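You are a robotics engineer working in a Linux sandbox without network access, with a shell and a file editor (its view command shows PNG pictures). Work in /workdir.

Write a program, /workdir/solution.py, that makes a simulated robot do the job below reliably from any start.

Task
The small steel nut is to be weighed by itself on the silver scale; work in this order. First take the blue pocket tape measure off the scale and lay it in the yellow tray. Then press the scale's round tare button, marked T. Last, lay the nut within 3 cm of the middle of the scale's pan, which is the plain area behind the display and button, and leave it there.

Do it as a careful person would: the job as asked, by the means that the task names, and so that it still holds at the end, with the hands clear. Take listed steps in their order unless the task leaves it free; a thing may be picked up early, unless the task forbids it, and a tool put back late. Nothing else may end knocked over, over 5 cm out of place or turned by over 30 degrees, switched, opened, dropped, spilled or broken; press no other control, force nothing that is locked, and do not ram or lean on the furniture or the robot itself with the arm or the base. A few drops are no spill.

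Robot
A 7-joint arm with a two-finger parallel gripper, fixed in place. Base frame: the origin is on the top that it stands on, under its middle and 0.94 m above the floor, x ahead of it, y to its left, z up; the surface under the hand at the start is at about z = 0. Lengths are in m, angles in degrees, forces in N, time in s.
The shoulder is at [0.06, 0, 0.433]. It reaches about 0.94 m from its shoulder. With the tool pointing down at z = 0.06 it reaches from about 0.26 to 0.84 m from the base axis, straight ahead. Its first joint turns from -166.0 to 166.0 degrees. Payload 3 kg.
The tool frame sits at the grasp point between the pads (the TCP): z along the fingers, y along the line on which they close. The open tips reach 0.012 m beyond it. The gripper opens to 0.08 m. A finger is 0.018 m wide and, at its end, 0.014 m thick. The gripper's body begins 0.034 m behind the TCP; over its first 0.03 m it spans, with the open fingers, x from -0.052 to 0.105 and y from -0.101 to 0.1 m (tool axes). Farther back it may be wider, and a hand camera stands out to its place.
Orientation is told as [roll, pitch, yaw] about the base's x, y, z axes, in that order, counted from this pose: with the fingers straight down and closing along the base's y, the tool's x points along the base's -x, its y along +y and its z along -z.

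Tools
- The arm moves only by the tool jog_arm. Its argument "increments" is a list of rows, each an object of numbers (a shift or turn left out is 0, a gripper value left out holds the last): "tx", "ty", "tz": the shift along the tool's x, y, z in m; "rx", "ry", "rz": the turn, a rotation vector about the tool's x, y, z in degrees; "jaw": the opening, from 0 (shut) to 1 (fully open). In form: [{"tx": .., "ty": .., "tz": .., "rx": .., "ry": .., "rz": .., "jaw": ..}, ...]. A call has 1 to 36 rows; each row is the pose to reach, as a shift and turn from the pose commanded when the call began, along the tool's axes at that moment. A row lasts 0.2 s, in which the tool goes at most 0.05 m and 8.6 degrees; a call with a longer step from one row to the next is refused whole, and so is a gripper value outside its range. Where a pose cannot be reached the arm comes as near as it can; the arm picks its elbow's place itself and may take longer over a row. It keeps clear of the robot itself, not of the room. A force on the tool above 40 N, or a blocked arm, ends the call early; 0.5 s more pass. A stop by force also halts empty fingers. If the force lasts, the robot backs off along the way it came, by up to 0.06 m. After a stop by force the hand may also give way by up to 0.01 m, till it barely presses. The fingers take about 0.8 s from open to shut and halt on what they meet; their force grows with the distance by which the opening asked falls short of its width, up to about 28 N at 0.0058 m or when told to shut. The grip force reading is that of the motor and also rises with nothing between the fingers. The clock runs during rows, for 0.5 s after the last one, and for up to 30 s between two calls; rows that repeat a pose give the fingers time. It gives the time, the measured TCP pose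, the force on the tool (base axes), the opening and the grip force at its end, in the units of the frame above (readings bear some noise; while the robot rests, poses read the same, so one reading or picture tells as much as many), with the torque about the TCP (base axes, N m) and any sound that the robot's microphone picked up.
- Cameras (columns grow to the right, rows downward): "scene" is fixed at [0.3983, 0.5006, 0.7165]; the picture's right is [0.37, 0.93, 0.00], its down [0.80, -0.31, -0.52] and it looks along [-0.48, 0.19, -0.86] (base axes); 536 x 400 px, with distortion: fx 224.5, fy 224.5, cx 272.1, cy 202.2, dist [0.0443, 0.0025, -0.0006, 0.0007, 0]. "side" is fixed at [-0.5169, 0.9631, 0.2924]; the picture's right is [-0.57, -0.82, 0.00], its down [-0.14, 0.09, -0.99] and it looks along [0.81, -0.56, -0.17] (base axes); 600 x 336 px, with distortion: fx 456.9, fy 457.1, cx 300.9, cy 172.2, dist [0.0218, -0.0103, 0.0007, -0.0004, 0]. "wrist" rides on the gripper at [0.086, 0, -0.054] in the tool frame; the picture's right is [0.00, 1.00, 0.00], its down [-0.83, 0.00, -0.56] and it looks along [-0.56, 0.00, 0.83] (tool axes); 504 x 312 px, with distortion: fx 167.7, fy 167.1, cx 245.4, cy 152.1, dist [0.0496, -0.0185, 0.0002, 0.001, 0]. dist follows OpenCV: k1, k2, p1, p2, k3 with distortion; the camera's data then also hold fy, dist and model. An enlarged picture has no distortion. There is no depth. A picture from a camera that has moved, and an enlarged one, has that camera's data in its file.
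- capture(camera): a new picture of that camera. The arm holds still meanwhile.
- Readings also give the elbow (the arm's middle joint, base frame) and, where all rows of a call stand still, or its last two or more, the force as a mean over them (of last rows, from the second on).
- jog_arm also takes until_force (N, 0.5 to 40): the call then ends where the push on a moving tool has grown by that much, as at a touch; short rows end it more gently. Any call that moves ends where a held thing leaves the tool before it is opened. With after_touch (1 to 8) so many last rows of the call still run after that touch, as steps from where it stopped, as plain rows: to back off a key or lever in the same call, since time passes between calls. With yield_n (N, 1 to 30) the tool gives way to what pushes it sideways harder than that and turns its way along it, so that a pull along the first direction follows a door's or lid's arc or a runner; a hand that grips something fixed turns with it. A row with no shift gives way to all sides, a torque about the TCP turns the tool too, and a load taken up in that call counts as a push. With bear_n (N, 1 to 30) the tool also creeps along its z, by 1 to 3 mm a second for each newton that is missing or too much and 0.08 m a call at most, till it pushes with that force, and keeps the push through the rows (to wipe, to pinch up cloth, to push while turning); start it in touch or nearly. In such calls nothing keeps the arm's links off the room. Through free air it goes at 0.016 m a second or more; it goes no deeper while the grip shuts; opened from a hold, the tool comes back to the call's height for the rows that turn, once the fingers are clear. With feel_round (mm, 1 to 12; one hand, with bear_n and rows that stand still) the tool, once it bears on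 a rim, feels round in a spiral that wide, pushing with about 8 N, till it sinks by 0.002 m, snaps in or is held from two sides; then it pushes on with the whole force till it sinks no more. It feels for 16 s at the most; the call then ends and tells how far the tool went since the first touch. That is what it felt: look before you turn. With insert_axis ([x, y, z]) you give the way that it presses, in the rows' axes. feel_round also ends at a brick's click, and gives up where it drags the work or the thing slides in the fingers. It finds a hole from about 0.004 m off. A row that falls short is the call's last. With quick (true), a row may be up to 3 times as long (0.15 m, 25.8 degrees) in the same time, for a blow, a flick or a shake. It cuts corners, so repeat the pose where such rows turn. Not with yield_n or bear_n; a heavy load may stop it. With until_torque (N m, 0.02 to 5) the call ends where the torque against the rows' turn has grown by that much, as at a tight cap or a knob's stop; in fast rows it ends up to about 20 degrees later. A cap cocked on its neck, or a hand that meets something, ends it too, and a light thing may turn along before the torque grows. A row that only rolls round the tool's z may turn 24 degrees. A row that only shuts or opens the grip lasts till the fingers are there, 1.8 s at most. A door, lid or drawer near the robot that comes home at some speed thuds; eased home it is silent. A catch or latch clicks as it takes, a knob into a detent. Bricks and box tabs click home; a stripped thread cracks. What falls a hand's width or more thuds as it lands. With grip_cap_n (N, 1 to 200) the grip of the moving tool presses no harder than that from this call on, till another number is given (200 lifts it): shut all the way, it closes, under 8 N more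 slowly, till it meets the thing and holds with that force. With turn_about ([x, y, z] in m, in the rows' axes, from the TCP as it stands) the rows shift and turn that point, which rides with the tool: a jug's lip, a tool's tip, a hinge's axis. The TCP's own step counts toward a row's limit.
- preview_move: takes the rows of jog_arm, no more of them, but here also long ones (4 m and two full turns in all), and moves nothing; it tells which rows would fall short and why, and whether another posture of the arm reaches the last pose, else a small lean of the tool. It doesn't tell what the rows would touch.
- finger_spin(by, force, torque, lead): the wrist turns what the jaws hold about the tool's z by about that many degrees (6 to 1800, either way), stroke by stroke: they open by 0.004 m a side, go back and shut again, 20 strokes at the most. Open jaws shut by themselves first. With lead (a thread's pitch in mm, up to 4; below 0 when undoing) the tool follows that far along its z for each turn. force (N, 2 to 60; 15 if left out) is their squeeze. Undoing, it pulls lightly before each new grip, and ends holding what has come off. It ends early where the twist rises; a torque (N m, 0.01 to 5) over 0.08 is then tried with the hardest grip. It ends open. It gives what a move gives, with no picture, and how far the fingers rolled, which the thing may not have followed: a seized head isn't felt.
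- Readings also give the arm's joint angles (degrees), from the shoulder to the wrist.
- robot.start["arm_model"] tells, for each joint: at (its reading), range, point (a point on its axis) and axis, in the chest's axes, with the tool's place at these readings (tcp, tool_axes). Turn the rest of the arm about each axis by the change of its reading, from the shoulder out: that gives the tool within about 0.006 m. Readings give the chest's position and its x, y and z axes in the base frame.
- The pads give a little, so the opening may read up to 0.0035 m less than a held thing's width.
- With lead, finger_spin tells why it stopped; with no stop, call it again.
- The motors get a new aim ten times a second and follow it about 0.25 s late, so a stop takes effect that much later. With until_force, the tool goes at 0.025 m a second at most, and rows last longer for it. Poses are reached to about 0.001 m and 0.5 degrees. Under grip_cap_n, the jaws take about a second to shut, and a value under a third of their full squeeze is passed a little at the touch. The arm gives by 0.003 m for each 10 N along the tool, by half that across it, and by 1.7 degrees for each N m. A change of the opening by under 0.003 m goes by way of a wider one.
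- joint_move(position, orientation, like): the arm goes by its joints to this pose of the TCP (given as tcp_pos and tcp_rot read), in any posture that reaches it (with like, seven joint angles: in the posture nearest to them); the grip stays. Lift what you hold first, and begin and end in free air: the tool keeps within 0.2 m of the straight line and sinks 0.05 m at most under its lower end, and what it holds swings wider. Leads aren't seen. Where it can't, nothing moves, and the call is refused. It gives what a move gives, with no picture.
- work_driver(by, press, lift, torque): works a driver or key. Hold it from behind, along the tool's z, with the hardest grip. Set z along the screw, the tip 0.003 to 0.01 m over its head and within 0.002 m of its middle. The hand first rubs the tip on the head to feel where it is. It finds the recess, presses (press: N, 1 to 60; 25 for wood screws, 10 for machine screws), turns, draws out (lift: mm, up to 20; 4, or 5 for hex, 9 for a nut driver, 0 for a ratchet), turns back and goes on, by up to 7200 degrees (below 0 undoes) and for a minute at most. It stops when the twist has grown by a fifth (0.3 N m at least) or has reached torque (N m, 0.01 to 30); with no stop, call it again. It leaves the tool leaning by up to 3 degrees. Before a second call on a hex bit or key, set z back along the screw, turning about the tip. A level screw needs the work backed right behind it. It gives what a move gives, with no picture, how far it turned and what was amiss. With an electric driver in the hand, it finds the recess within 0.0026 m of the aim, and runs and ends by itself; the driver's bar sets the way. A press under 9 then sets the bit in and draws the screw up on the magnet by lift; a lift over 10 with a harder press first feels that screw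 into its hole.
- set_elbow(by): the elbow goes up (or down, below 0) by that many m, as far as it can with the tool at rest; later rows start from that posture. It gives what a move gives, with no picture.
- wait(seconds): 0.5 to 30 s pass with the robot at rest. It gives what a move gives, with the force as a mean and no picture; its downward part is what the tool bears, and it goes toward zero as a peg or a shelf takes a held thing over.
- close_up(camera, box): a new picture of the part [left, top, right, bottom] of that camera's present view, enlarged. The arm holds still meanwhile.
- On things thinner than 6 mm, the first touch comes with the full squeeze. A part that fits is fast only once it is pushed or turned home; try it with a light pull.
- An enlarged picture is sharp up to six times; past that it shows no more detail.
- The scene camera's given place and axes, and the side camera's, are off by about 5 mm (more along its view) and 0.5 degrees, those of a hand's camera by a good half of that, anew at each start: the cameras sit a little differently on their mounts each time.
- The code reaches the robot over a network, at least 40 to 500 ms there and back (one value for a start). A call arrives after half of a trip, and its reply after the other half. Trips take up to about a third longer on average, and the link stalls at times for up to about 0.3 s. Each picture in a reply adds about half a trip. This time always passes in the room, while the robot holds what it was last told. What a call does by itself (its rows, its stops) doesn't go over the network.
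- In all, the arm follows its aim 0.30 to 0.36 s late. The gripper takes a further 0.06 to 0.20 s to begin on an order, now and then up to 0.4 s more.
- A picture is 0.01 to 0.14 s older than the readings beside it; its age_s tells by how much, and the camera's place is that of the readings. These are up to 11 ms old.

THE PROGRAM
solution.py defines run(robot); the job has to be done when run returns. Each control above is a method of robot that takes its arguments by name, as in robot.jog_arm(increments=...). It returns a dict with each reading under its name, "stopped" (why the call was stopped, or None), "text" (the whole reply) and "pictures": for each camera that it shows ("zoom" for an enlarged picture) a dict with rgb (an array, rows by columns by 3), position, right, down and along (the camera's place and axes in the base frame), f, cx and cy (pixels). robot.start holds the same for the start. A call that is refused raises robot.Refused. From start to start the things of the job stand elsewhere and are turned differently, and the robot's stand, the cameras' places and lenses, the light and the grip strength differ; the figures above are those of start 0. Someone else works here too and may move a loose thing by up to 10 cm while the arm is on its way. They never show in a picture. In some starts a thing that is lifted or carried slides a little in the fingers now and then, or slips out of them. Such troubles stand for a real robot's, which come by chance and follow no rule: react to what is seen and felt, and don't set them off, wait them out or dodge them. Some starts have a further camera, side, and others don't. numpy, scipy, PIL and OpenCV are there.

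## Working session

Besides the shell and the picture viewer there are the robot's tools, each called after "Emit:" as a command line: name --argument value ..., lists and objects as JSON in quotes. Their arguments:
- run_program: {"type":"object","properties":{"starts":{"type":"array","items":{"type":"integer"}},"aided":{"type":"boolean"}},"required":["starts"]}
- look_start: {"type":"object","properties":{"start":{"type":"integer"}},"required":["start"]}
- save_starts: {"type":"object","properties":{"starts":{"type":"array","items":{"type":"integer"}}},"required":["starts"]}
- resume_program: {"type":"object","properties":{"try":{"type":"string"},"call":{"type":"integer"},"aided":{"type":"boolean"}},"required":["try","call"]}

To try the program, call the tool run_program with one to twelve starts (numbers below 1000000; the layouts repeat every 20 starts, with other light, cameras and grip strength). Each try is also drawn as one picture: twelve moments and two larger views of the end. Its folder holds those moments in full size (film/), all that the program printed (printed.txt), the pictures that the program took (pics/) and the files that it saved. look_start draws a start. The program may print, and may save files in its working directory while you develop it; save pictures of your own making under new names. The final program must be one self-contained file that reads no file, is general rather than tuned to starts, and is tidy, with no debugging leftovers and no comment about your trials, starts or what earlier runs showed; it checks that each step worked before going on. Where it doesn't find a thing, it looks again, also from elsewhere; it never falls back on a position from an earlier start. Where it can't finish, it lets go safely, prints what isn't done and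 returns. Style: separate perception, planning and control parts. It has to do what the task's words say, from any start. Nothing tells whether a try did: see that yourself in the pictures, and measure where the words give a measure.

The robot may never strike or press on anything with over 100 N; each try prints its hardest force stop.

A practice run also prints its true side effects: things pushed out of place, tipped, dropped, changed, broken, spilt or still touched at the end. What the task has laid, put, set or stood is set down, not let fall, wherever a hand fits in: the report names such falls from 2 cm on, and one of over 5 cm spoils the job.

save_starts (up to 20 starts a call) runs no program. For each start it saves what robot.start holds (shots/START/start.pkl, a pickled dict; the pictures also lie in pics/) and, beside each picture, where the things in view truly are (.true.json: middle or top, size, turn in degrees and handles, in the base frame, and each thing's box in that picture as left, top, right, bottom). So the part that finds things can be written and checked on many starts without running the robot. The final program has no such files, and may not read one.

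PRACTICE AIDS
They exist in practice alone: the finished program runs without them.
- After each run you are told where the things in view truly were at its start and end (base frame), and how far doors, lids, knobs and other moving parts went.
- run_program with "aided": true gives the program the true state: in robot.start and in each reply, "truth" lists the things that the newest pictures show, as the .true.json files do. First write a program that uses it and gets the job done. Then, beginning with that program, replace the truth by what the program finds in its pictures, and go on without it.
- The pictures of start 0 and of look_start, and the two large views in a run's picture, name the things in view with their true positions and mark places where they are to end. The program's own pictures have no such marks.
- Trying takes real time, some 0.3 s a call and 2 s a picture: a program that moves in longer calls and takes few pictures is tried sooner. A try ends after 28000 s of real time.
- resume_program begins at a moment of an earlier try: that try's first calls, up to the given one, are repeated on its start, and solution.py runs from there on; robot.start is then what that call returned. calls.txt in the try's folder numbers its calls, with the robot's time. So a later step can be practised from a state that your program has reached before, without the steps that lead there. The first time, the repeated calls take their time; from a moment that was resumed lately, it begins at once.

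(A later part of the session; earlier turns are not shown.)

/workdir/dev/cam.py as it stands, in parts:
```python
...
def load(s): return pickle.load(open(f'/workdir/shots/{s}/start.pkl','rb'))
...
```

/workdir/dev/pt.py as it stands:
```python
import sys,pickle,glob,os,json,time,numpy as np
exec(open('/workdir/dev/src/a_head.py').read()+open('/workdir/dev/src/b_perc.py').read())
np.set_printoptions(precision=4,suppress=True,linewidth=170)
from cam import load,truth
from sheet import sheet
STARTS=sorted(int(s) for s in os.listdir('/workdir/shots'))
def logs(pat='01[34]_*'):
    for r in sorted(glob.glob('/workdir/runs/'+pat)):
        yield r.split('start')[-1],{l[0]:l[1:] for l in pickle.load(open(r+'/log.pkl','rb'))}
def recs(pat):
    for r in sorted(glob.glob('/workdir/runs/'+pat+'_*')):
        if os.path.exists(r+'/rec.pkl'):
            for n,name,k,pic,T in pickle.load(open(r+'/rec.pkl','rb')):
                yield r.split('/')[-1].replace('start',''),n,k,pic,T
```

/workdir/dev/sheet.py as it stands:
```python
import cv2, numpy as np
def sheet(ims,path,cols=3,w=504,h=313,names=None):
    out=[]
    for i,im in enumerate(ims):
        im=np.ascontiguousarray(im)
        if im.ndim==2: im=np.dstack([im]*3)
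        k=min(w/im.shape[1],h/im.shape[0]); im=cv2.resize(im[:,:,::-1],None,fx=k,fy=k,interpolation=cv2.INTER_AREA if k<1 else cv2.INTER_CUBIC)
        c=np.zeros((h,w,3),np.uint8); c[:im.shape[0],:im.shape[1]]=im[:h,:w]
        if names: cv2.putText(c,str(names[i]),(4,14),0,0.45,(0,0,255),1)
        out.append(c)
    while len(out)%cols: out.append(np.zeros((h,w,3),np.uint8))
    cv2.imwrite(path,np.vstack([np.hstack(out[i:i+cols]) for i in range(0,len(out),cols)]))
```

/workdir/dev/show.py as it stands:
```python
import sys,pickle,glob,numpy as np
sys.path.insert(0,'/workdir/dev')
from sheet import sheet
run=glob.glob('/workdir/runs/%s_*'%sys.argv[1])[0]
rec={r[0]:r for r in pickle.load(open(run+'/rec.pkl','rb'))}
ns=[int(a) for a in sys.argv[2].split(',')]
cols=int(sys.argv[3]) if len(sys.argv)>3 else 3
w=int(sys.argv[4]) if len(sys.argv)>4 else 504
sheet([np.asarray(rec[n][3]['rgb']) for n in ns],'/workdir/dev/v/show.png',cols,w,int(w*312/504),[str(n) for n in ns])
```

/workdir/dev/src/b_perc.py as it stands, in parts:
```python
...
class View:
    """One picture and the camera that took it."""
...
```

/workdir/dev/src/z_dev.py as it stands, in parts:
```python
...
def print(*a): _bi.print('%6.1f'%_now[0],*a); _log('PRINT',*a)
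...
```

Emit:
run_program --starts '[2,0,1,5,8,11,15,153]' --aided true

```text
start 2: the program ran to its end; ended at 163 s after 113 calls; force stops 0; side effects: none; picture: runs/017_start2/film.png
truly, at the start (base frame, m): pocket tape measure middle [0.441, 0.643, 0.034], turned -135.0 degrees; yellow to test tray top [0.156, 0.556, 0.002], turned 130.0 degrees; parts scale tare button middle [0.331, 0.68, 0.019], slid to -0.0 (shut 0.0, open 0.002); nut middle [0.269, 0.622, 0.004], turned -135.0 degrees; parts scale pan top [0.444, 0.645, 0.018], turned -135.0 degrees; work glove middle [0.449, 0.43, 0.011]; paper towel roll middle [0.481, 0.204, 0.105], turned -135.0 degrees; yellow tray middle [0.156, 0.556, 0.018], turned 130.0 degrees; parts scale middle [0.431, 0.658, 0.009], turned -135.0 degrees; pull-out desk tray middle [0.432, 0.572, -0.099], slid to 0.0 (shut 0.0, open 0.25); laptop power supply middle [0.361, 0.021, 0.014], turned -135.0 degrees; laptop lead middle [0.664, 0.321, 0.005]
truly, at the end (base frame, m): pocket tape measure middle [0.15, 0.555, 0.02], turned -136.0 degrees; yellow to test tray top [0.156, 0.556, 0.002], turned 130.0 degrees; parts scale tare button middle [0.331, 0.68, 0.019], slid to -0.0 (shut 0.0, open 0.002); nut middle [0.445, 0.645, 0.022], turned -121.0 degrees; parts scale pan top [0.444, 0.645, 0.018], turned -135.0 degrees; yellow tray middle [0.156, 0.556, 0.018], turned 130.0 degrees; parts scale middle [0.431, 0.658, 0.009], turned -135.0 degrees; work glove middle [0.449, 0.43, 0.011]; pull-out desk tray middle [0.432, 0.572, -0.099], slid to 0.0 (shut 0.0, open 0.25)
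truly, parts that move: parts scale tare button slides from 0 (shut) to 2 (open) mm: -0 at the start, -0 to 2 on the way, -0 at the end; pull-out desk tray slides from 0 (shut) to 250 (open) mm: 0 at the start, 0 to 0 on the way, 0 at the end; laptop lid turns from 0 (shut) to 125 (open) degrees: 96 at the start, 96 to 96 on the way, 96 at the end
 158.0 Done: the tape measure is in the tray, the scale is tared, and the nut lies on its pan.
 162.8 calls 113 pics 38 previews 6 real 194 cpu 5

start 0: the program ran to its end; ended at 184 s after 114 calls; force stops 0; side effects: none; picture: runs/017_start0/film.png
truly, at the start (base frame, m): pocket tape measure middle [0.335, 0.679, 0.034], turned -135.0 degrees; yellow to test tray top [0.044, 0.46, 0.002], turned -53.0 degrees; parts scale tare button middle [0.225, 0.715, 0.019], slid to -0.0 (shut 0.0, open 0.002); nut middle [0.163, 0.658, 0.004], turned -135.0 degrees; parts scale pan top [0.338, 0.68, 0.018], turned -135.0 degrees; yellow tray middle [0.044, 0.46, 0.018], turned -53.0 degrees
truly, at the end (base frame, m): pocket tape measure middle [0.039, 0.458, 0.02], turned -135.0 degrees; yellow to test tray top [0.044, 0.46, 0.002], turned -53.0 degrees; parts scale tare button middle [0.225, 0.715, 0.019], slid to -0.0 (shut 0.0, open 0.002); nut middle [0.341, 0.68, 0.022], turned -173.0 degrees; parts scale pan top [0.338, 0.68, 0.018], turned -135.0 degrees; yellow tray middle [0.044, 0.46, 0.018], turned -53.0 degrees; work glove middle [0.343, 0.465, 0.011]; paper towel roll middle [0.375, 0.24, 0.105], turned -135.0 degrees; parts scale middle [0.325, 0.693, 0.009], turned -135.0 degrees; pull-out desk tray middle [0.326, 0.608, -0.099], slid to 0.0 (shut 0.0, open 0.25)
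truly, parts that move: parts scale tare button slides from 0 (shut) to 2 (open) mm: -0 at the start, -0 to 2 on the way, -0 at the end; pull-out desk tray slides from 0 (shut) to 250 (open) mm: 0 at the start, 0 to 0 on the way, 0 at the end; laptop lid turns from 0 (shut) to 125 (open) degrees: 96 at the start, 96 to 96 on the way, 96 at the end
 176.8 Done: the tape measure is in the tray, the scale is tared, and the nut lies on its pan.
 183.8 calls 114 pics 34 previews 6 real 224 cpu 5

start 1: the program ran to its end; ended at 284 s after 191 calls; force stops 0; side effects: none; picture: runs/017_start1/film.png
truly, at the start (base frame, m): pocket tape measure middle [0.441, 0.643, 0.034], turned -135.0 degrees; yellow to test tray top [0.189, 0.259, 0.002], turned -171.0 degrees; parts scale tare button middle [0.331, 0.68, 0.019], slid to -0.0 (shut 0.0, open 0.002); nut middle [0.269, 0.622, 0.004], turned -135.0 degrees; parts scale pan top [0.444, 0.645, 0.018], turned -135.0 degrees; yellow tray middle [0.189, 0.259, 0.018], turned -171.0 degrees
truly, at the end (base frame, m): pocket tape measure middle [0.201, 0.246, 0.02], turned -94.0 degrees; yellow to test tray top [0.189, 0.259, 0.002], turned -171.0 degrees; parts scale tare button middle [0.331, 0.68, 0.019], slid to -0.0 (shut 0.0, open 0.002); nut middle [0.445, 0.646, 0.022], turned -120.0 degrees; parts scale pan top [0.444, 0.645, 0.018], turned -135.0 degrees; yellow tray middle [0.189, 0.259, 0.018], turned -171.0 degrees; paper towel roll middle [0.481, 0.204, 0.105], turned -135.0 degrees; laptop power supply middle [0.361, 0.021, 0.014], turned -135.0 degrees; work glove middle [0.449, 0.43, 0.011]
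truly, parts that move: parts scale tare button slides from 0 (shut) to 2 (open) mm: -0 at the start, -0 to 2 on the way, -0 at the end; pull-out desk tray slides from 0 (shut) to 250 (open) mm: 0 at the start, 0 to 0 on the way, 0 at the end; laptop lid turns from 0 (shut) to 125 (open) degrees: 96 at the start, 96 to 96 on the way, 96 at the end
  64.5 Trying again to lay the tape measure in the tray: the tape measure could not be set down in the tray.
 168.4 Trying again to lay the tape measure in the tray: the tape measure could not be set down in the tray.
 278.5 Done: the tape measure is in the tray, the scale is tared, and the nut lies on its pan.
 283.8 calls 191 pics 61 previews 23 real 374 cpu 8

start 5: the program ran to its end; ended at 79 s after 72 calls; force stops 0; side effects: none; picture: runs/017_start5/film.png
truly, at the start (base frame, m): pocket tape measure middle [0.405, 0.608, 0.034], turned -135.0 degrees; yellow to test tray top [0.107, 0.419, 0.002], turned -23.0 degrees; parts scale tare button middle [0.296, 0.644, 0.019], slid to -0.0 (shut 0.0, open 0.002); nut middle [0.233, 0.587, 0.004], turned -135.0 degrees; parts scale pan top [0.408, 0.61, 0.018], turned -135.0 degrees; paper towel roll middle [0.445, 0.169, 0.105], turned -135.0 degrees; work glove middle [0.414, 0.395, 0.011]; yellow tray middle [0.107, 0.419, 0.018], turned -23.0 degrees; long cardboard box middle [0.612, 0.103, 0.068], turned -143.0 degrees; laptop power supply middle [0.325, -0.014, 0.014], turned -135.0 degrees; laptop lead middle [0.628, 0.286, 0.005]; parts scale middle [0.396, 0.622, 0.009], turned -135.0 degrees
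truly, at the end (base frame, m): pocket tape measure middle [0.102, 0.415, 0.02], turned -135.0 degrees; yellow to test tray top [0.107, 0.419, 0.002], turned -23.0 degrees; parts scale tare button middle [0.296, 0.644, 0.019], slid to -0.0 (shut 0.0, open 0.002); nut middle [0.233, 0.587, 0.004], turned -135.0 degrees; parts scale pan top [0.408, 0.61, 0.018], turned -135.0 degrees; yellow tray middle [0.107, 0.419, 0.018], turned -23.0 degrees; work glove middle [0.414, 0.395, 0.011]; parts scale middle [0.396, 0.622, 0.009], turned -135.0 degrees; paper towel roll middle [0.445, 0.169, 0.105], turned -135.0 degrees; pull-out desk tray middle [0.397, 0.537, -0.099], slid to 0.0 (shut 0.0, open 0.25)
truly, parts that move: parts scale tare button slides from 0 (shut) to 2 (open) mm: -0 at the start, -0 to -0 on the way, -0 at the end; pull-out desk tray slides from 0 (shut) to 250 (open) mm: 0 at the start, 0 to 0 on the way, 0 at the end; laptop lid turns from 0 (shut) to 125 (open) degrees: 96 at the start, 96 to 96 on the way, 96 at the end
  74.3 Stopped: the tape measure cannot be measured. Not done: lay the tape measure in the tray; press the tare button; lay the nut on the middle of the pan; check that the tape measure is still in the tray.
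  79.2 calls 72 pics 31 previews 4 real 106 cpu 6

start 8: the program ran to its end; ended at 177 s after 127 calls; force stops 0; side effects: none; picture: runs/017_start8/film.png
truly, at the start (base frame, m): pocket tape measure middle [0.37, 0.714, 0.034], turned -135.0 degrees; yellow to test tray top [0.163, 0.348, 0.002], turned -114.0 degrees; parts scale tare button middle [0.261, 0.75, 0.019], slid to -0.0 (shut 0.0, open 0.002); nut middle [0.198, 0.693, 0.004], turned -135.0 degrees; parts scale pan top [0.373, 0.716, 0.018], turned -135.0 degrees; paper towel roll middle [0.41, 0.275, 0.105], turned -135.0 degrees; long cardboard box middle [0.576, 0.209, 0.068], turned -143.0 degrees; laptop lead middle [0.593, 0.392, 0.005]; right monitor screen middle [0.74, 0.163, 0.402], turned to 2.9 degrees (shut -4.0, open 14.0); right monitor middle [0.755, 0.144, 0.172], turned -142.0 degrees; laptop power supply middle [0.29, 0.092, 0.014], turned -135.0 degrees; work glove middle [0.378, 0.501, 0.011]; yellow tray middle [0.163, 0.348, 0.018], turned -114.0 degrees; fuse carton middle [0.46, -0.177, 0.208], turned -140.0 degrees; pack of surface wipes middle [0.315, -0.074, 0.027], turned -131.0 degrees
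truly, at the end (base frame, m): pocket tape measure middle [0.155, 0.345, 0.02], turned -135.0 degrees; yellow to test tray top [0.163, 0.348, 0.002], turned -114.0 degrees; parts scale tare button middle [0.261, 0.75, 0.019], slid to -0.0 (shut 0.0, open 0.002); nut middle [0.372, 0.713, 0.022], turned -174.0 degrees; parts scale pan top [0.373, 0.716, 0.018], turned -135.0 degrees; yellow tray middle [0.163, 0.348, 0.018], turned -114.0 degrees; paper towel roll middle [0.41, 0.275, 0.105], turned -135.0 degrees; work glove middle [0.378, 0.501, 0.011]; laptop power supply middle [0.29, 0.092, 0.014], turned -135.0 degrees
truly, parts that move: parts scale tare button slides from 0 (shut) to 2 (open) mm: -0 at the start, -0 to 2 on the way, -0 at the end; right monitor screen turns from -4 (shut) to 14 (open) degrees: 2.9 at the start, 2.9 to 2.9 on the way, 2.9 at the end; laptop lid turns from 0 (shut) to 125 (open) degrees: 96 at the start, 96 to 96 on the way, 96 at the end
 170.8 Done: the tape measure is in the tray, the scale is tared, and the nut lies on its pan.
 176.6 calls 127 pics 44 previews 7 real 226 cpu 7

start 11: the program ran to its end; ended at 169 s after 126 calls; force stops 0; side effects: none; picture: runs/017_start11/film.png
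truly, at the start (base frame, m): pocket tape measure middle [0.717, 0.193, 0.034], turned 180.0 degrees; yellow to test tray top [0.214, 0.297, 0.002], turned -26.0 degrees; parts scale tare button middle [0.665, 0.296, 0.019], slid to -0.0 (shut 0.0, open 0.002); nut middle [0.58, 0.3, 0.004], turned 180.0 degrees; parts scale pan top [0.72, 0.192, 0.018], turned 180.0 degrees; work glove middle [0.572, 0.036, 0.011]; parts scale middle [0.72, 0.21, 0.009], turned 180.0 degrees; pull-out desk tray middle [0.66, 0.149, -0.099], slid to 0.0 (shut 0.0, open 0.25); yellow tray middle [0.214, 0.297, 0.018], turned -26.0 degrees; paper towel roll middle [0.434, -0.146, 0.105], turned 180.0 degrees
truly, at the end (base frame, m): pocket tape measure middle [0.21, 0.299, 0.02], turned 179.0 degrees; yellow to test tray top [0.214, 0.297, 0.002], turned -26.0 degrees; parts scale tare button middle [0.665, 0.296, 0.019], slid to -0.0 (shut 0.0, open 0.002); nut middle [0.714, 0.19, 0.022], turned 136.0 degrees; parts scale pan top [0.72, 0.192, 0.018], turned 180.0 degrees; yellow tray middle [0.214, 0.297, 0.018], turned -26.0 degrees
truly, parts that move: parts scale tare button slides from 0 (shut) to 2 (open) mm: -0 at the start, -0 to 2 on the way, -0 at the end; pull-out desk tray slides from 0 (shut) to 250 (open) mm: 0 at the start, 0 to 0 on the way, 0 at the end; laptop lid turns from 0 (shut) to 125 (open) degrees: 96 at the start, 96 to 96 on the way, 96 at the end
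 162.9 Done: the tape measure is in the tray, the scale is tared, and the nut lies on its pan.
 168.7 calls 126 pics 45 previews 7 real 221 cpu 6

start 15: the program ran to its end; ended at 176 s after 108 calls; force stops 0; side effects: none; picture: runs/017_start15/film.png
truly, at the start (base frame, m): pocket tape measure middle [0.37, 0.573, 0.034], turned -135.0 degrees; yellow to test tray top [0.081, 0.465, 0.002], turned -63.0 degrees; parts scale tare button middle [0.261, 0.609, 0.019], slid to -0.0 (shut 0.0, open 0.002); nut middle [0.198, 0.552, 0.004], turned -135.0 degrees; parts scale pan top [0.373, 0.574, 0.018], turned -135.0 degrees; work glove middle [0.378, 0.359, 0.011]; yellow tray middle [0.081, 0.465, 0.018], turned -63.0 degrees; parts scale middle [0.36, 0.587, 0.009], turned -135.0 degrees; paper towel roll middle [0.41, 0.133, 0.105], turned -135.0 degrees
truly, at the end (base frame, m): pocket tape measure middle [0.076, 0.458, 0.02], turned -135.0 degrees; yellow to test tray top [0.081, 0.465, 0.002], turned -63.0 degrees; parts scale tare button middle [0.255, 0.613, 0.019], slid to -0.0 (shut 0.0, open 0.002); nut middle [0.369, 0.579, 0.022], turned -178.0 degrees; parts scale pan top [0.367, 0.577, 0.018], turned -136.0 degrees; yellow tray middle [0.081, 0.465, 0.018], turned -63.0 degrees; parts scale middle [0.354, 0.59, 0.009], turned -136.0 degrees; work glove middle [0.378, 0.359, 0.011]
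truly, parts that move: parts scale tare button slides from 0 (shut) to 2 (open) mm: -0 at the start, -0 to 2 on the way, -0 at the end; laptop lid turns from 0 (shut) to 125 (open) degrees: 96 at the start, 96 to 96 on the way, 96 at the end
 169.0 Done: the tape measure is in the tray, the scale is tared, and the nut lies on its pan.
 176.0 calls 108 pics 34 previews 6 real 202 cpu 4

start 153: the program ran to its end; ended at 172 s after 114 calls; force stops 0; side effects: none; picture: runs/017_start153/film.png
truly, at the start (base frame, m): pocket tape measure middle [0.37, 0.643, 0.034], turned -135.0 degrees; yellow to test tray top [0.014, 0.354, 0.002], turned 0.0 degrees; parts scale tare button middle [0.261, 0.68, 0.019], slid to -0.0 (shut 0.0, open 0.002); nut middle [0.198, 0.622, 0.004], turned -135.0 degrees; parts scale pan top [0.373, 0.645, 0.018], turned -135.0 degrees; yellow tray middle [0.014, 0.354, 0.018], turned 0.0 degrees; work glove middle [0.378, 0.43, 0.011]; paper towel roll middle [0.41, 0.204, 0.105], turned -135.0 degrees; parts scale middle [0.36, 0.658, 0.009], turned -135.0 degrees; pull-out desk tray middle [0.361, 0.572, -0.099], slid to 0.0 (shut 0.0, open 0.25)
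truly, at the end (base frame, m): pocket tape measure middle [0.009, 0.351, 0.02], turned -135.0 degrees; yellow to test tray top [0.014, 0.354, 0.002], turned 0.0 degrees; parts scale tare button middle [0.261, 0.68, 0.019], slid to -0.0 (shut 0.0, open 0.002); nut middle [0.373, 0.643, 0.022], turned -175.0 degrees; parts scale pan top [0.373, 0.645, 0.018], turned -135.0 degrees; yellow tray middle [0.014, 0.354, 0.018], turned 0.0 degrees; work glove middle [0.378, 0.43, 0.011]; paper towel roll middle [0.41, 0.204, 0.105], turned -135.0 degrees
truly, parts that move: parts scale tare button slides from 0 (shut) to 2 (open) mm: -0 at the start, -0 to 2 on the way, -0 at the end; pull-out desk tray slides from 0 (shut) to 250 (open) mm: 0 at the start, 0 to 0 on the way, 0 at the end; laptop lid turns from 0 (shut) to 125 (open) degrees: 96 at the start, 96 to 96 on the way, 96 at the end
 165.4 Done: the tape measure is in the tray, the scale is tared, and the nut lies on its pan.
 171.9 calls 114 pics 38 previews 6 real 214 cpu 6
```

```bash
cd /workdir/runs; echo == 1; grep -v "measure_scale\|measure_nut" 017_start1/log.txt | cut -c1-210 | sed -n 30,75p; echo == 5;  grep -v "measure_scale" 017_start5/log.txt | cut -c1-170 | sed -n 62,85p
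```

```text
== 1
  26.3 20 jog_arm 10 {}  [0.4452, 0.6467, 0.1218] [0.1, 0.0, 59.3] F [-0.36, 0.15, 0.02] gap 0.08   
  26.3 21 close_up {'camera': 'wrist', 'box': [147, 82, 341, 203]}
  26.3       measure_tape [0.4442 0.6472 0.033 ] yaw 45.3 tilt 0.0 err [-5.2 -0.8 -1. ] 0.3 truetilt 0
  26.3 22 capture {'camera': 'wrist'}
  26.3       measure_tray None
  26.3 23 preview_move every row is in reach
  29.0 24 jog_arm 6 {}  [0.4434, 0.6479, 0.1224] [0.1, 0.0, 45.1] F [0.05, 0.22, 0.17] gap 0.08   
  29.0 25 close_up {'camera': 'wrist', 'box': [145, 82, 339, 202]}
  29.0       measure_tape [0.4441 0.6472 0.033 ] yaw 44.1 tilt 0.0 err [-5.2 -0.8 -1. ] -0.9 truetilt 0
  31.5 26 jog_arm 7 {}  [0.4446, 0.6464, 0.0715] [0.1, 0.0, 45.1] F [-0.04, -0.15, 0.26] gap 0.08   
  31.5 27 close_up {'camera': 'wrist', 'box': [114, 97, 373, 257]}
  31.5       measure_tape [0.4428 0.6461 0.033 ] yaw 47.2 tilt 0.0 err [-3.4 -0.9 -1. ] 2.2 truetilt 0
  36.6 28 jog_arm 20 {'until_force': 5}  [0.4445, 0.6475, 0.0363] [0.1, 0.1, 45.6] F [0.06, 0.03, 0.07] gap 0.08   
  38.6 29 jog_arm 1 {} {'jaw': 0.0} [0.4446, 0.6474, 0.0362] [-0.2, -0.1, 45.6] F [-0.13, -0.04, -0.13] gap 0.065   
  40.5 30 jog_arm 5 {}  [0.4442, 0.6474, 0.0631] [-0.2, -0.1, 45.6] F [0.05, -0.2, -1.26] gap 0.065   
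  40.5 31 capture {'camera': 'scene'}
  40.5       measure_tray [0.2009 0.2548 0.    ] yaw 8.0 tilt 0.0 err [-11.1   6.   -2. ] -1.0 truetilt None
  40.5 32 capture {'camera': 'wrist'}
  40.5       measure_held_tape [0.4464 0.6499 0.0518] yaw 44.0 tilt 0.0 err [-8.7  0.4 -8.2] -1.0 truetilt 0
  40.5 33 preview_move would fall short: row 5, 6 (row 5: the arm would meet the robot's body; short by 0.023 m and 0.0 degrees; no clear posture reaches
  40.5 34 preview_move would fall short: row 5, 6 (row 5: the arm would meet the robot's body; short by 0.023 m and 0.0 degrees; no clear posture reaches
  40.5 35 preview_move would fall short: row 5, 6 (row 5: the arm would meet the robot's body; short by 0.019 m and 0.0 degrees; no clear posture reaches
  40.5 36 preview_move every row is in reach
  49.7 37 jog_arm 36 {}  [0.2404, 0.3236, 0.0721] [-0.5, 0.0, 5.5] F [-0.21, -0.18, -0.9] gap 0.065   
  52.3 38 jog_arm 9 {}  [0.1971, 0.2536, 0.0711] [-0.1, -0.1, 5.5] F [-0.18, -0.1, -1.02] gap 0.065   
  52.3 39 capture {'camera': 'wrist'}
  52.3       measure_held_tape [0.2    0.2557 0.0611] yaw 4.1 tilt 0.1 err [-8.2 -1.  -6.9] -0.9 truetilt 0
  52.3       measure_tray None
  52.3 40 capture {'camera': 'scene'}
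  52.3       measure_tray [0.2009 0.255  0.    ] yaw 7.7 tilt 0.0 err [-11.1   5.8  -2. ] -1.3 truetilt None
  52.3 41 preview_move every row is in reach
  54.7 42 jog_arm 4 {}  [0.1974, 0.2546, 0.0718] [0.0, -0.1, 5.5] F [0.02, -0.02, -1.05] gap 0.065   
  54.7 43 capture {'camera': 'wrist'}
  54.7       measure_held_tape [0.2    0.2569 0.0616] yaw 4.8 tilt 0.2 err [-8.2 -1.2 -7.4] -0.2 truetilt 0
  54.7       measure_tray None
  54.7 44 capture {'camera': 'scene'}
  54.7       measure_tray [0.2009 0.255  0.    ] yaw 7.6 tilt 0.0 err [-11.1   5.8  -2. ] -1.4 truetilt None
  54.7 45 preview_move every row is in reach
  57.1 46 jog_arm 4 {}  [0.1978, 0.2544, 0.0712] [-0.1, -0.1, 5.5] F [0.1, 0.13, -1.09] gap 0.065   
  57.1 47 capture {'camera': 'wrist'}
  57.1       measure_held_tape [0.2006 0.2567 0.061 ] yaw 4.2 tilt 0.1 err [-8.7 -0.9 -7. ] -0.8 truetilt 0
  57.1       measure_tray None
  57.1 48 capture {'camera': 'scene'}
  57.1       measure_tray [0.2009 0.255  0.    ] yaw 7.6 tilt 0.0 err [-11.1   5.8  -2. ] -1.4 truetilt None
  57.1 49 preview_move every row is in reach
  59.6 50 jog_arm 4 {}  [0.1979, 0.2544, 0.0712] [-0.1, -0.1, 5.5] F [-0.03, -0.03, -1.19] gap 0.065   
== 5
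  45.9       measure_tray [0.1017 0.414  0.    ] yaw 65.8 tilt 0.0 err [-2.9 -6.7 -2. ] -1.2 truetilt None
  50.9 41 jog_arm 32 {'until_force': 3}  [0.103, 0.415, 0.0215] [0.2, -0.1, 46.0] F [-0.8, 0.3, 1.1] gap 0.0649 stopped in row 21: the force on the tool changed by as muc
  52.0 42 jog_arm 1 {} {'jaw': 0.95} [0.103, 0.415, 0.0215] [0.2, -0.1, 46.0] F [-0.11, 0.29, 0.03] gap 0.0759   
  54.2 43 jog_arm 8 {}  [0.1026, 0.416, 0.1244] [0.2, -0.1, 46.0] F [-0.14, 0.06, 0.64] gap 0.0759   
  55.3 44 jog_arm 1 {} {'jaw': 1.0} [0.1026, 0.416, 0.1244] [0.2, -0.1, 46.0] F [0.19, 0.03, 0.0] gap 0.0802   
  57.7 45 jog_arm 9 {}  [0.1017, 0.413, 0.1221] [-0.1, -0.1, 84.2] F [-0.19, -0.1, -0.37] gap 0.0802   
  57.7 46 close_up {'camera': 'wrist', 'box': [155, 82, 335, 194]}
  57.7       measure_tape [0.101  0.4066 0.0323] yaw 40.2 tilt 4.9 err [ 6.6  5.2 12.3] -4.8 truetilt 0
  59.2 47 jog_arm 3 {}  [0.1002, 0.407, 0.1223] [0.4, 0.1, 84.2] F [-0.17, 0.0, -0.16] gap 0.0802   
  59.2 48 close_up {'camera': 'wrist', 'box': [147, 84, 339, 203]}
  59.2       measure_tape [0.1029 0.4166 0.019 ] yaw 47.5 tilt 0.0 err [-1.8 -0.4 -1. ] 2.5 truetilt 0
  60.7 49 jog_arm 3 {}  [0.1038, 0.4167, 0.1221] [-0.3, 0.4, 84.2] F [0.12, -0.04, -0.2] gap 0.0802   
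  60.7 50 close_up {'camera': 'wrist', 'box': [156, 82, 336, 194]}
  60.7       measure_tape [0.101  0.4066 0.0332] yaw 40.1 tilt 5.2 err [ 6.6  5.3 13.2] -4.9 truetilt 0
  62.3 51 jog_arm 3 {}  [0.1011, 0.4069, 0.1221] [-0.1, -0.1, 84.2] F [-0.08, -0.22, 0.17] gap 0.0802   
  62.3 52 close_up {'camera': 'wrist', 'box': [148, 84, 342, 204]}
  62.3       measure_tape [0.1029 0.4162 0.019 ] yaw 47.8 tilt 0.0 err [-1.5 -0.3 -1. ] 2.8 truetilt 0
  63.7 53 jog_arm 3 {}  [0.1024, 0.4159, 0.1209] [-0.1, -0.1, 84.2] F [0.03, 0.04, 0.14] gap 0.0802   
  63.7 54 close_up {'camera': 'wrist', 'box': [154, 82, 335, 194]}
  63.7       measure_tape [0.1009 0.4066 0.0329] yaw 40.0 tilt 5.1 err [ 6.8  5.2 12.9] -5.0 truetilt 0
  65.3 55 jog_arm 3 {}  [0.1015, 0.4064, 0.1221] [0.3, 0.0, 84.0] F [0.1, -0.16, 0.13] gap 0.0802   
  65.3 56 close_up {'camera': 'wrist', 'box': [149, 84, 341, 204]}
  65.3       measure_tape [0.1026 0.4167 0.019 ] yaw 47.6 tilt 0.0 err [-1.7 -0.8 -1. ] 2.6 truetilt 0
  66.7 57 jog_arm 3 {}  [0.1022, 0.4176, 0.122] [-0.2, -0.2, 84.1] F [0.26, 0.12, 0.06] gap 0.0802   
```

```bash
cd /workdir/runs; python - <<'E'
import pickle
last=None
for n,name,k,pic,T in pickle.load(open('017_start15/rec.pkl','rb')):
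    t=T['parts scale pan']['top']
    if t!=last: print(n,t); last=t
E
grep -v "measure_scale\|measure_tray" 017_start15/log.txt | cut -c1-200 | sed -n 20,75p
```

```text
1 [0.373, 0.574, 0.018]
72 [0.367, 0.577, 0.018]
  23.8 15 jog_arm 14 {}  [0.3758, 0.572, 0.1215] [0.1, 0.1, 21.3] F [0.07, 0.13, 0.08] gap 0.0798   
  23.8 16 close_up {'camera': 'wrist', 'box': [149, 81, 344, 202]}
  23.8       measure_tape [0.3739 0.5724 0.033 ] yaw 45.4 tilt 0.0 err [-2.3  3.2 -1. ] 0.4 truetilt 0
  23.8       mount_error (array([-0.0012,  0.0006,  0.    ]), 0.00016241857522736325)
  25.5 17 jog_arm 1 {} {'jaw': 1.0} [0.3758, 0.5721, 0.1216] [0.1, 0.1, 21.3] F [0.29, -0.3, -0.12] gap 0.0798   
  28.4 18 jog_arm 9 {}  [0.374, 0.5744, 0.1216] [0.1, 0.1, 61.0] F [-0.17, -0.05, 0.0] gap 0.0798   
  28.4 19 close_up {'camera': 'wrist', 'box': [147, 81, 343, 202]}
  28.4       measure_tape [0.3748 0.5731 0.033 ] yaw 44.7 tilt 0.0 err [-3.5  3.3 -1. ] -0.3 truetilt 0
  28.4 20 capture {'camera': 'wrist'}
  28.4 21 preview_move every row is in reach
  32.4 22 jog_arm 7 {}  [0.3746, 0.572, 0.1227] [0.1, 0.1, 44.8] F [0.06, -0.17, -0.2] gap 0.0798   
  32.4 23 close_up {'camera': 'wrist', 'box': [150, 82, 344, 202]}
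  32.4       measure_tape [0.3747 0.5733 0.033 ] yaw 45.2 tilt 0.0 err [-3.5  3.  -1. ] 0.2 truetilt 0
  35.4 24 jog_arm 7 {}  [0.3753, 0.5726, 0.0718] [-0.2, -0.3, 44.8] F [0.19, 0.1, -0.31] gap 0.0798   
  35.4 25 close_up {'camera': 'wrist', 'box': [118, 95, 378, 256]}
  35.4       measure_tape [0.3753 0.5743 0.033 ] yaw 47.8 tilt 0.0 err [-4.6  2.9 -1. ] 2.8 truetilt 0
  40.9 26 jog_arm 20 {'until_force': 5}  [0.3753, 0.5742, 0.0356] [0.1, 0.1, 44.8] F [-0.02, -0.05, 0.38] gap 0.0798   
  42.9 27 jog_arm 1 {} {'jaw': 0.0} [0.3753, 0.5742, 0.0357] [0.1, 0.1, 44.8] F [0.29, -0.02, 0.02] gap 0.0649   
  44.8 28 jog_arm 5 {}  [0.3749, 0.5738, 0.0621] [0.1, 0.1, 44.8] F [-0.12, 0.25, -1.0] gap 0.0649   
  44.8 29 capture {'camera': 'scene'}
  44.8 30 capture {'camera': 'wrist'}
  44.8       measure_held_tape [0.375  0.571  0.0592] yaw 43.8 tilt 0.0 err [-2.8  2.8 -0.8] -1.2 truetilt 0
  44.8 31 preview_move every row is in reach
  53.1 32 jog_arm 29 {}  [0.0865, 0.4612, 0.0625] [0.1, 0.1, 44.8] F [0.06, -0.03, -0.68] gap 0.0649   
  53.1 33 capture {'camera': 'wrist'}
  53.1       measure_held_tape [0.0871 0.4589 0.0595] yaw 43.1 tilt 0.0 err [-3.6  2.2 -0.5] -1.9 truetilt 0
  53.1 34 preview_move every row is in reach
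  55.8 35 jog_arm 4 {}  [0.0798, 0.4614, 0.0623] [0.1, 0.1, 44.8] F [-0.29, 0.15, -1.19] gap 0.0649   
  55.8 36 capture {'camera': 'wrist'}
  55.8       measure_held_tape [0.0803 0.4592 0.0592] yaw 43.4 tilt 0.0 err [-3.2  2.9 -0.8] -1.6 truetilt 0
  62.1 37 jog_arm 31 {'until_force': 3}  [0.0803, 0.4614, 0.0216] [0.1, 0.1, 44.8] F [-0.5, 0.2, 1.7] gap 0.0649 stopped in row 25: the force on the tool changed by as much as was asked; the commanded
  63.5 38 jog_arm 1 {} {'jaw': 0.95} [0.0803, 0.4614, 0.0215] [0.1, 0.1, 44.8] F [0.0, 0.17, 0.2] gap 0.0759   
  66.0 39 jog_arm 8 {}  [0.0799, 0.4614, 0.1241] [0.1, 0.1, 44.8] F [0.17, -0.38, 0.31] gap 0.0759   
  67.4 40 jog_arm 1 {} {'jaw': 1.0} [0.0799, 0.4614, 0.124] [0.1, 0.1, 44.8] F [0.03, -0.19, 0.13] gap 0.0797   
  70.4 41 jog_arm 10 {}  [0.0811, 0.4612, 0.1207] [-0.1, 0.1, 87.2] F [0.23, 0.06, -0.05] gap 0.0797   
  70.4 42 close_up {'camera': 'wrist', 'box': [156, 78, 339, 192]}
  70.4       measure_tape [0.0809 0.4589 0.019 ] yaw 46.5 tilt 0.0 err [-4.1  2.9 -1. ] 1.5 truetilt 0
  70.4 43 capture {'camera': 'wrist'}
  74.6 44 jog_arm 11 {}  [0.2772, 0.6224, 0.1236] [0.3, 0.0, 70.7] F [0.37, 0.29, 0.15] gap 0.0797   
  74.6 45 close_up {'camera': 'wrist', 'box': [153, 78, 335, 190]}
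  74.6 46 preview_move every row is in reach
  77.0 47 jog_arm 3 {}  [0.2779, 0.6214, 0.1257] [-0.2, -0.2, 69.7] F [-0.05, -0.03, -0.05] gap 0.0797   
  77.0 48 close_up {'camera': 'wrist', 'box': [156, 78, 337, 189]}
  80.3 49 jog_arm 9 {}  [0.2612, 0.6058, 0.0637] [0.1, 0.4, 69.7] F [0.02, -0.01, -0.01] gap 0.0797   
  80.3 50 close_up {'camera': 'wrist', 'box': [120, 117, 352, 261]}
  83.2 51 jog_arm 1 {} {'jaw': 0.0} [0.2612, 0.6058, 0.0637] [0.1, 0.4, 69.7] F [-0.06, -0.03, 0.04] gap 0.0   
  86.2 52 jog_arm 10 {}  [0.2624, 0.603, 0.0364] [-0.1, 0.0, 69.3] F [-0.08, -0.14, -0.06] gap 0.0   
  88.0 53 wait 0 {'seconds': 1.0}  [0.2624, 0.6031, 0.0365] [-0.1, 0.0, 69.3] F [-0.13, 0.0, -0.16] gap 0.0   
  89.8 54 jog_arm 4 {}  [0.2625, 0.603, 0.0355] [-0.1, 0.0, 69.3] F [-0.13, 0.13, -0.35] gap 0.0   
  91.5 55 jog_arm 4 {}  [0.2626, 0.603, 0.0356] [-0.1, 0.0, 69.3] F [-0.07, 0.09, 0.12] gap 0.0   
  93.3 56 jog_arm 4 {}  [0.2637, 0.6029, 0.0353] [-0.1, 0.0, 69.3] F [0.08, 0.15, -0.11] gap 0.0   
  95.1 57 jog_arm 4 {}  [0.263, 0.603, 0.0339] [-0.1, 0.0, 69.3] F [-0.14, 0.11, 0.12] gap 0.0   
  96.8 58 jog_arm 4 {}  [0.263, 0.603, 0.0339] [-0.1, 0.0, 69.3] F [0.0, 0.21, -0.08] gap 0.0   
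  98.6 59 jog_arm 4 {}  [0.2624, 0.602, 0.0336] [-0.1, 0.0, 69.3] F [-0.08, -0.1, -0.28] gap 0.0   
 100.4 60 jog_arm 4 {}  [0.2622, 0.6029, 0.0328] [-0.1, 0.0, 69.3] F [-0.02, 0.03, 0.14] gap 0.0   
 102.1 61 jog_arm 4 {}  [0.2622, 0.6022, 0.0331] [-0.1, 0.0, 69.3] F [-0.05, 0.16, -0.05] gap 0.0   
```

```bash
cd /workdir/runs; cut -c1-200 017_start15/log.txt | awk '$2>=44 && $2<=74 || $2 ~ /measure_scale/' | sed -n 6,60p; grep -n "^ *\(6[0-9]\|7[0-2]\) " 017_start15/calls.txt | cut -c1-250 | tail -8;  cd ..; python dev/show.py 017_start1 39,43 2 2>/dev/null; sed -i "s#glob.glob('/workdir/runs/%s_\*'%sys.argv\[1\])\[0\]#'/workdir/runs/%s_start%s'%tuple(sys.argv[1].split(':'))#" dev/show.py; python - <<'E'
import sys; sys.path.insert(0,'/workdir/dev')
from pt import *
ims=[]
for s,n,k,pic,T in recs('017'):
    if (s,n) in (('017_1',39),('017_5',46),('017_5',48),('017_15',50),('017_15',48)):
        v=View(pic); ims.append(pic['rgb'])
        if s!='017_15': ims.append((v.tape_blue if s=='017_5' else v.tray_yellow).astype(np.uint8)*255)
sheet(ims,'/workdir/dev/v/a.png',3)
E
```

```text
  70.4       measure_scale None
  74.6 44 jog_arm 11 {}  [0.2772, 0.6224, 0.1236] [0.3, 0.0, 70.7] F [0.37, 0.29, 0.15] gap 0.0797   
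  74.6 45 close_up {'camera': 'wrist', 'box': [153, 78, 335, 190]}
  74.6       measure_scale [0.3759 0.5722 0.018 ] yaw -134.3 tilt 0.0 err [-0.7  3.3 -0. ] 0.7 truetilt None
  74.6 46 preview_move every row is in reach
  77.0 47 jog_arm 3 {}  [0.2779, 0.6214, 0.1257] [-0.2, -0.2, 69.7] F [-0.05, -0.03, -0.05] gap 0.0797   
  77.0 48 close_up {'camera': 'wrist', 'box': [156, 78, 337, 189]}
  77.0       measure_scale [0.3731 0.5694 0.018 ] yaw -135.4 tilt 0.0 err [ 3.2  3.3 -0. ] -0.4 truetilt None
  80.3 49 jog_arm 9 {}  [0.2612, 0.6058, 0.0637] [0.1, 0.4, 69.7] F [0.02, -0.01, -0.01] gap 0.0797   
  80.3 50 close_up {'camera': 'wrist', 'box': [120, 117, 352, 261]}
  80.3       measure_scale [0.3727 0.57   0.018 ] yaw -135.4 tilt 0.0 err [3.  2.6 0. ] -0.4 truetilt None
  83.2 51 jog_arm 1 {} {'jaw': 0.0} [0.2612, 0.6058, 0.0637] [0.1, 0.4, 69.7] F [-0.06, -0.03, 0.04] gap 0.0   
  86.2 52 jog_arm 10 {}  [0.2624, 0.603, 0.0364] [-0.1, 0.0, 69.3] F [-0.08, -0.14, -0.06] gap 0.0   
  88.0 53 wait 0 {'seconds': 1.0}  [0.2624, 0.6031, 0.0365] [-0.1, 0.0, 69.3] F [-0.13, 0.0, -0.16] gap 0.0   
  89.8 54 jog_arm 4 {}  [0.2625, 0.603, 0.0355] [-0.1, 0.0, 69.3] F [-0.13, 0.13, -0.35] gap 0.0   
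  91.5 55 jog_arm 4 {}  [0.2626, 0.603, 0.0356] [-0.1, 0.0, 69.3] F [-0.07, 0.09, 0.12] gap 0.0   
  93.3 56 jog_arm 4 {}  [0.2637, 0.6029, 0.0353] [-0.1, 0.0, 69.3] F [0.08, 0.15, -0.11] gap 0.0   
  95.1 57 jog_arm 4 {}  [0.263, 0.603, 0.0339] [-0.1, 0.0, 69.3] F [-0.14, 0.11, 0.12] gap 0.0   
  96.8 58 jog_arm 4 {}  [0.263, 0.603, 0.0339] [-0.1, 0.0, 69.3] F [0.0, 0.21, -0.08] gap 0.0   
  98.6 59 jog_arm 4 {}  [0.2624, 0.602, 0.0336] [-0.1, 0.0, 69.3] F [-0.08, -0.1, -0.28] gap 0.0   
 100.4 60 jog_arm 4 {}  [0.2622, 0.6029, 0.0328] [-0.1, 0.0, 69.3] F [-0.02, 0.03, 0.14] gap 0.0   
 102.1 61 jog_arm 4 {}  [0.2622, 0.6022, 0.0331] [-0.1, 0.0, 69.3] F [-0.05, 0.16, -0.05] gap 0.0   
 103.9 62 jog_arm 4 {}  [0.2622, 0.6011, 0.0326] [-0.1, 0.0, 69.3] F [0.01, 0.91, 1.0] gap 0.0   
 105.7 63 jog_arm 4 {}  [0.2622, 0.6011, 0.0322] [-0.1, 0.0, 69.3] F [-0.39, -0.16, 1.44] gap 0.0   
 107.4 64 jog_arm 4 {}  [0.2622, 0.6011, 0.0322] [-0.1, 0.0, 69.3] F [-0.1, -0.29, 1.48] gap 0.0   
 109.2 65 jog_arm 4 {}  [0.2621, 0.601, 0.0314] [-0.1, 0.0, 69.3] F [-0.17, 0.09, 1.69] gap 0.0   ['heard: click']
 111.0 66 jog_arm 4 {}  [0.2639, 0.6022, 0.0308] [-0.1, -0.1, 69.3] F [0.94, -0.7, 3.28] gap 0.0   
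 112.8 67 jog_arm 4 {}  [0.2639, 0.6022, 0.0308] [-0.1, -0.1, 69.2] F [1.82, -0.8, 2.88] gap 0.0   
 114.5 68 jog_arm 4 {}  [0.2639, 0.6022, 0.0306] [-0.1, -0.1, 69.3] F [1.39, -2.0, 4.88] gap 0.0   
 116.9 69 jog_arm 7 {}  [0.2616, 0.6021, 0.1232] [-0.1, 0.0, 69.3] F [-0.13, -0.21, -0.03] gap 0.0   
 118.8 70 jog_arm 1 {} {'jaw': 1.0} [0.2616, 0.6021, 0.1231] [-0.1, 0.0, 69.3] F [0.13, -0.05, 0.2] gap 0.0795   
 120.5 71 jog_arm 3 {}  [0.2788, 0.6207, 0.1244] [-0.1, 0.0, 70.9] F [0.3, 0.59, -0.08] gap 0.0795   
 120.5 72 close_up {'camera': 'wrist', 'box': [158, 77, 340, 190]}
 120.5       measure_scale [0.3697 0.5752 0.018 ] yaw -134.4 tilt 0.0 err [-0.7  3.2 -0. ] 1.6 truetilt None
 122.5 73 jog_arm 3 {}  [0.271, 0.625, 0.1247] [-0.1, 0.0, 70.9] F [-0.2, 0.39, 0.3] gap 0.0795   
 122.5 74 close_up {'camera': 'wrist', 'box': [155, 78, 336, 190]}
 122.5       measure_scale [0.3688 0.5741 0.018 ] yaw -135.0 tilt 0.0 err [ 0.7  3.3 -0. ] 1.0 truetilt None
 148.3       measure_scale [0.3715 0.5797 0.018 ] yaw -132.4 tilt 0.0 err [-5.1  1.1  0. ] 3.6 truetilt None
 164.1       measure_scale [0.3695 0.5752 0.018 ] yaw -134.7 tilt 0.0 err [-0.6  3.1 -0. ] 1.3 truetilt None
 169.0       measure_scale None
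65:65 109.2 s jog_arm
66:66 111.0 s jog_arm
67:67 112.8 s jog_arm
68:68 114.5 s jog_arm
69:69 116.9 s jog_arm
70:70 118.8 s jog_arm
71:71 120.5 s jog_arm
72:72 120.7 s close_up
```

View /workdir/dev/v/a.png

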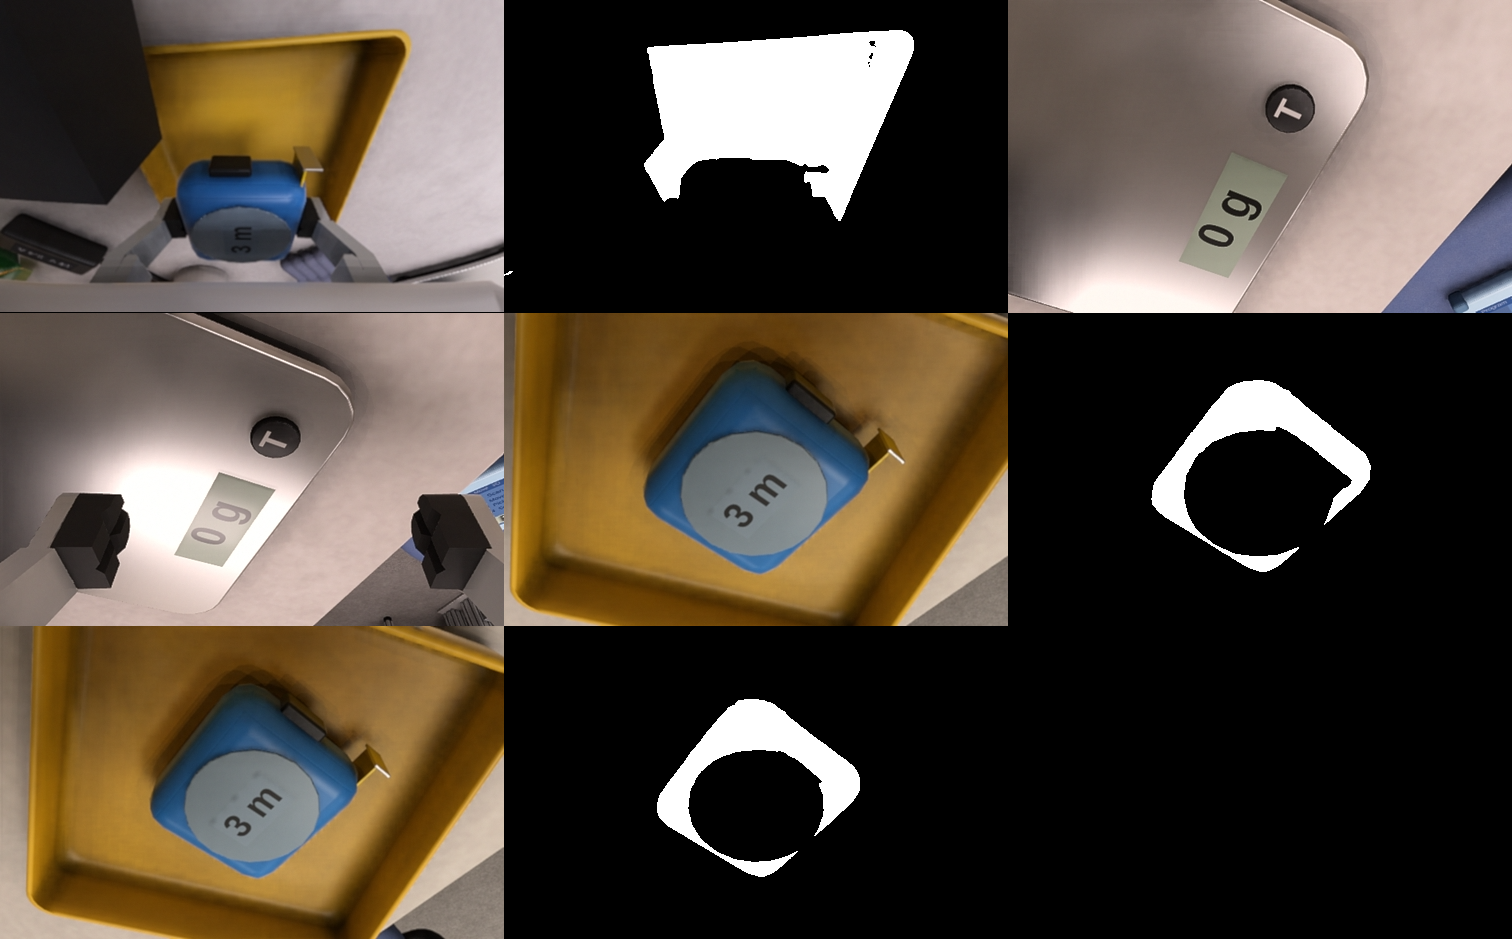

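```bash
cd /workdir/runs; grep -c "heard" 017_*/log.txt; grep -h "heard" 017_*/log.txt | cut -c1-200; grep -h "mount_error\|glyphs" 017_*/log.txt; grep -n "sound\|heard" ../dev/*.py | grep -v final | head -5
```

```text
017_start0/log.txt:1
017_start1/log.txt:1
017_start11/log.txt:1
017_start15/log.txt:1
017_start153/log.txt:1
017_start2/log.txt:1
017_start5/log.txt:0
017_start8/log.txt:1
 117.6 72 jog_arm 4 {}  [0.228, 0.7114, 0.0317] [0.0, 0.0, 74.8] F [-0.26, -0.56, 1.68] gap 0.0   ['heard: click']
 215.7 142 jog_arm 4 {}  [0.3311, 0.6812, 0.032] [-0.1, 0.1, 66.7] F [-0.04, -0.26, 1.4] gap 0.0002   ['heard: click']
  99.7 72 jog_arm 4 {}  [0.6614, 0.2935, 0.0318] [0.2, -0.1, 24.2] F [-0.02, -0.21, 1.45] gap 0.0   ['heard: click']
 109.2 65 jog_arm 4 {}  [0.2621, 0.601, 0.0314] [-0.1, 0.0, 69.3] F [-0.17, 0.09, 1.69] gap 0.0   ['heard: click']
 112.0 73 jog_arm 4 {}  [0.2604, 0.6763, 0.0316] [0.1, -0.2, 71.8] F [-1.58, -0.49, 1.67] gap 0.0001   ['heard: click']
  98.8 67 jog_arm 4 {}  [0.3332, 0.6784, 0.0318] [0.1, 0.1, 66.6] F [-0.25, -0.1, 1.91] gap 0.0   ['heard: click']
 100.2 70 jog_arm 4 {}  [0.2587, 0.7487, 0.0322] [0.1, -0.1, 73.1] F [-0.36, -0.32, 1.51] gap 0.0   ['heard: click']
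  36.0       mount_error (array([0.0026, 0.0046, 0.    ]), 0.00010769257923670672)
 130.7       display_glyphs 2
  22.2       mount_error (array([-0.0003,  0.0021,  0.    ]), 0.00023134480880249164)
 230.8       display_glyphs 2
  23.9       mount_error (array([ 0.0015, -0.0001,  0.    ]), 7.994840752079124e-05)
 112.4       display_glyphs 2
  23.8       mount_error (array([-0.0012,  0.0006,  0.    ]), 0.00016241857522736325)
 122.5       display_glyphs 2
  27.3       mount_error (array([0.0005, 0.004 , 0.    ]), 9.311660882349582e-05)
 122.2       display_glyphs 2
  21.8       mount_error (array([-0.0031,  0.0012,  0.    ]), 0.00011204496359928928)
 110.7       display_glyphs 2
  18.2       mount_error (array([ 0.0031, -0.0016,  0.    ]), 0.00010195466878798465)
  22.0       mount_error (array([ 0.    , -0.0005,  0.    ]), 0.0001740411891339999)
 113.3       display_glyphs 2
```

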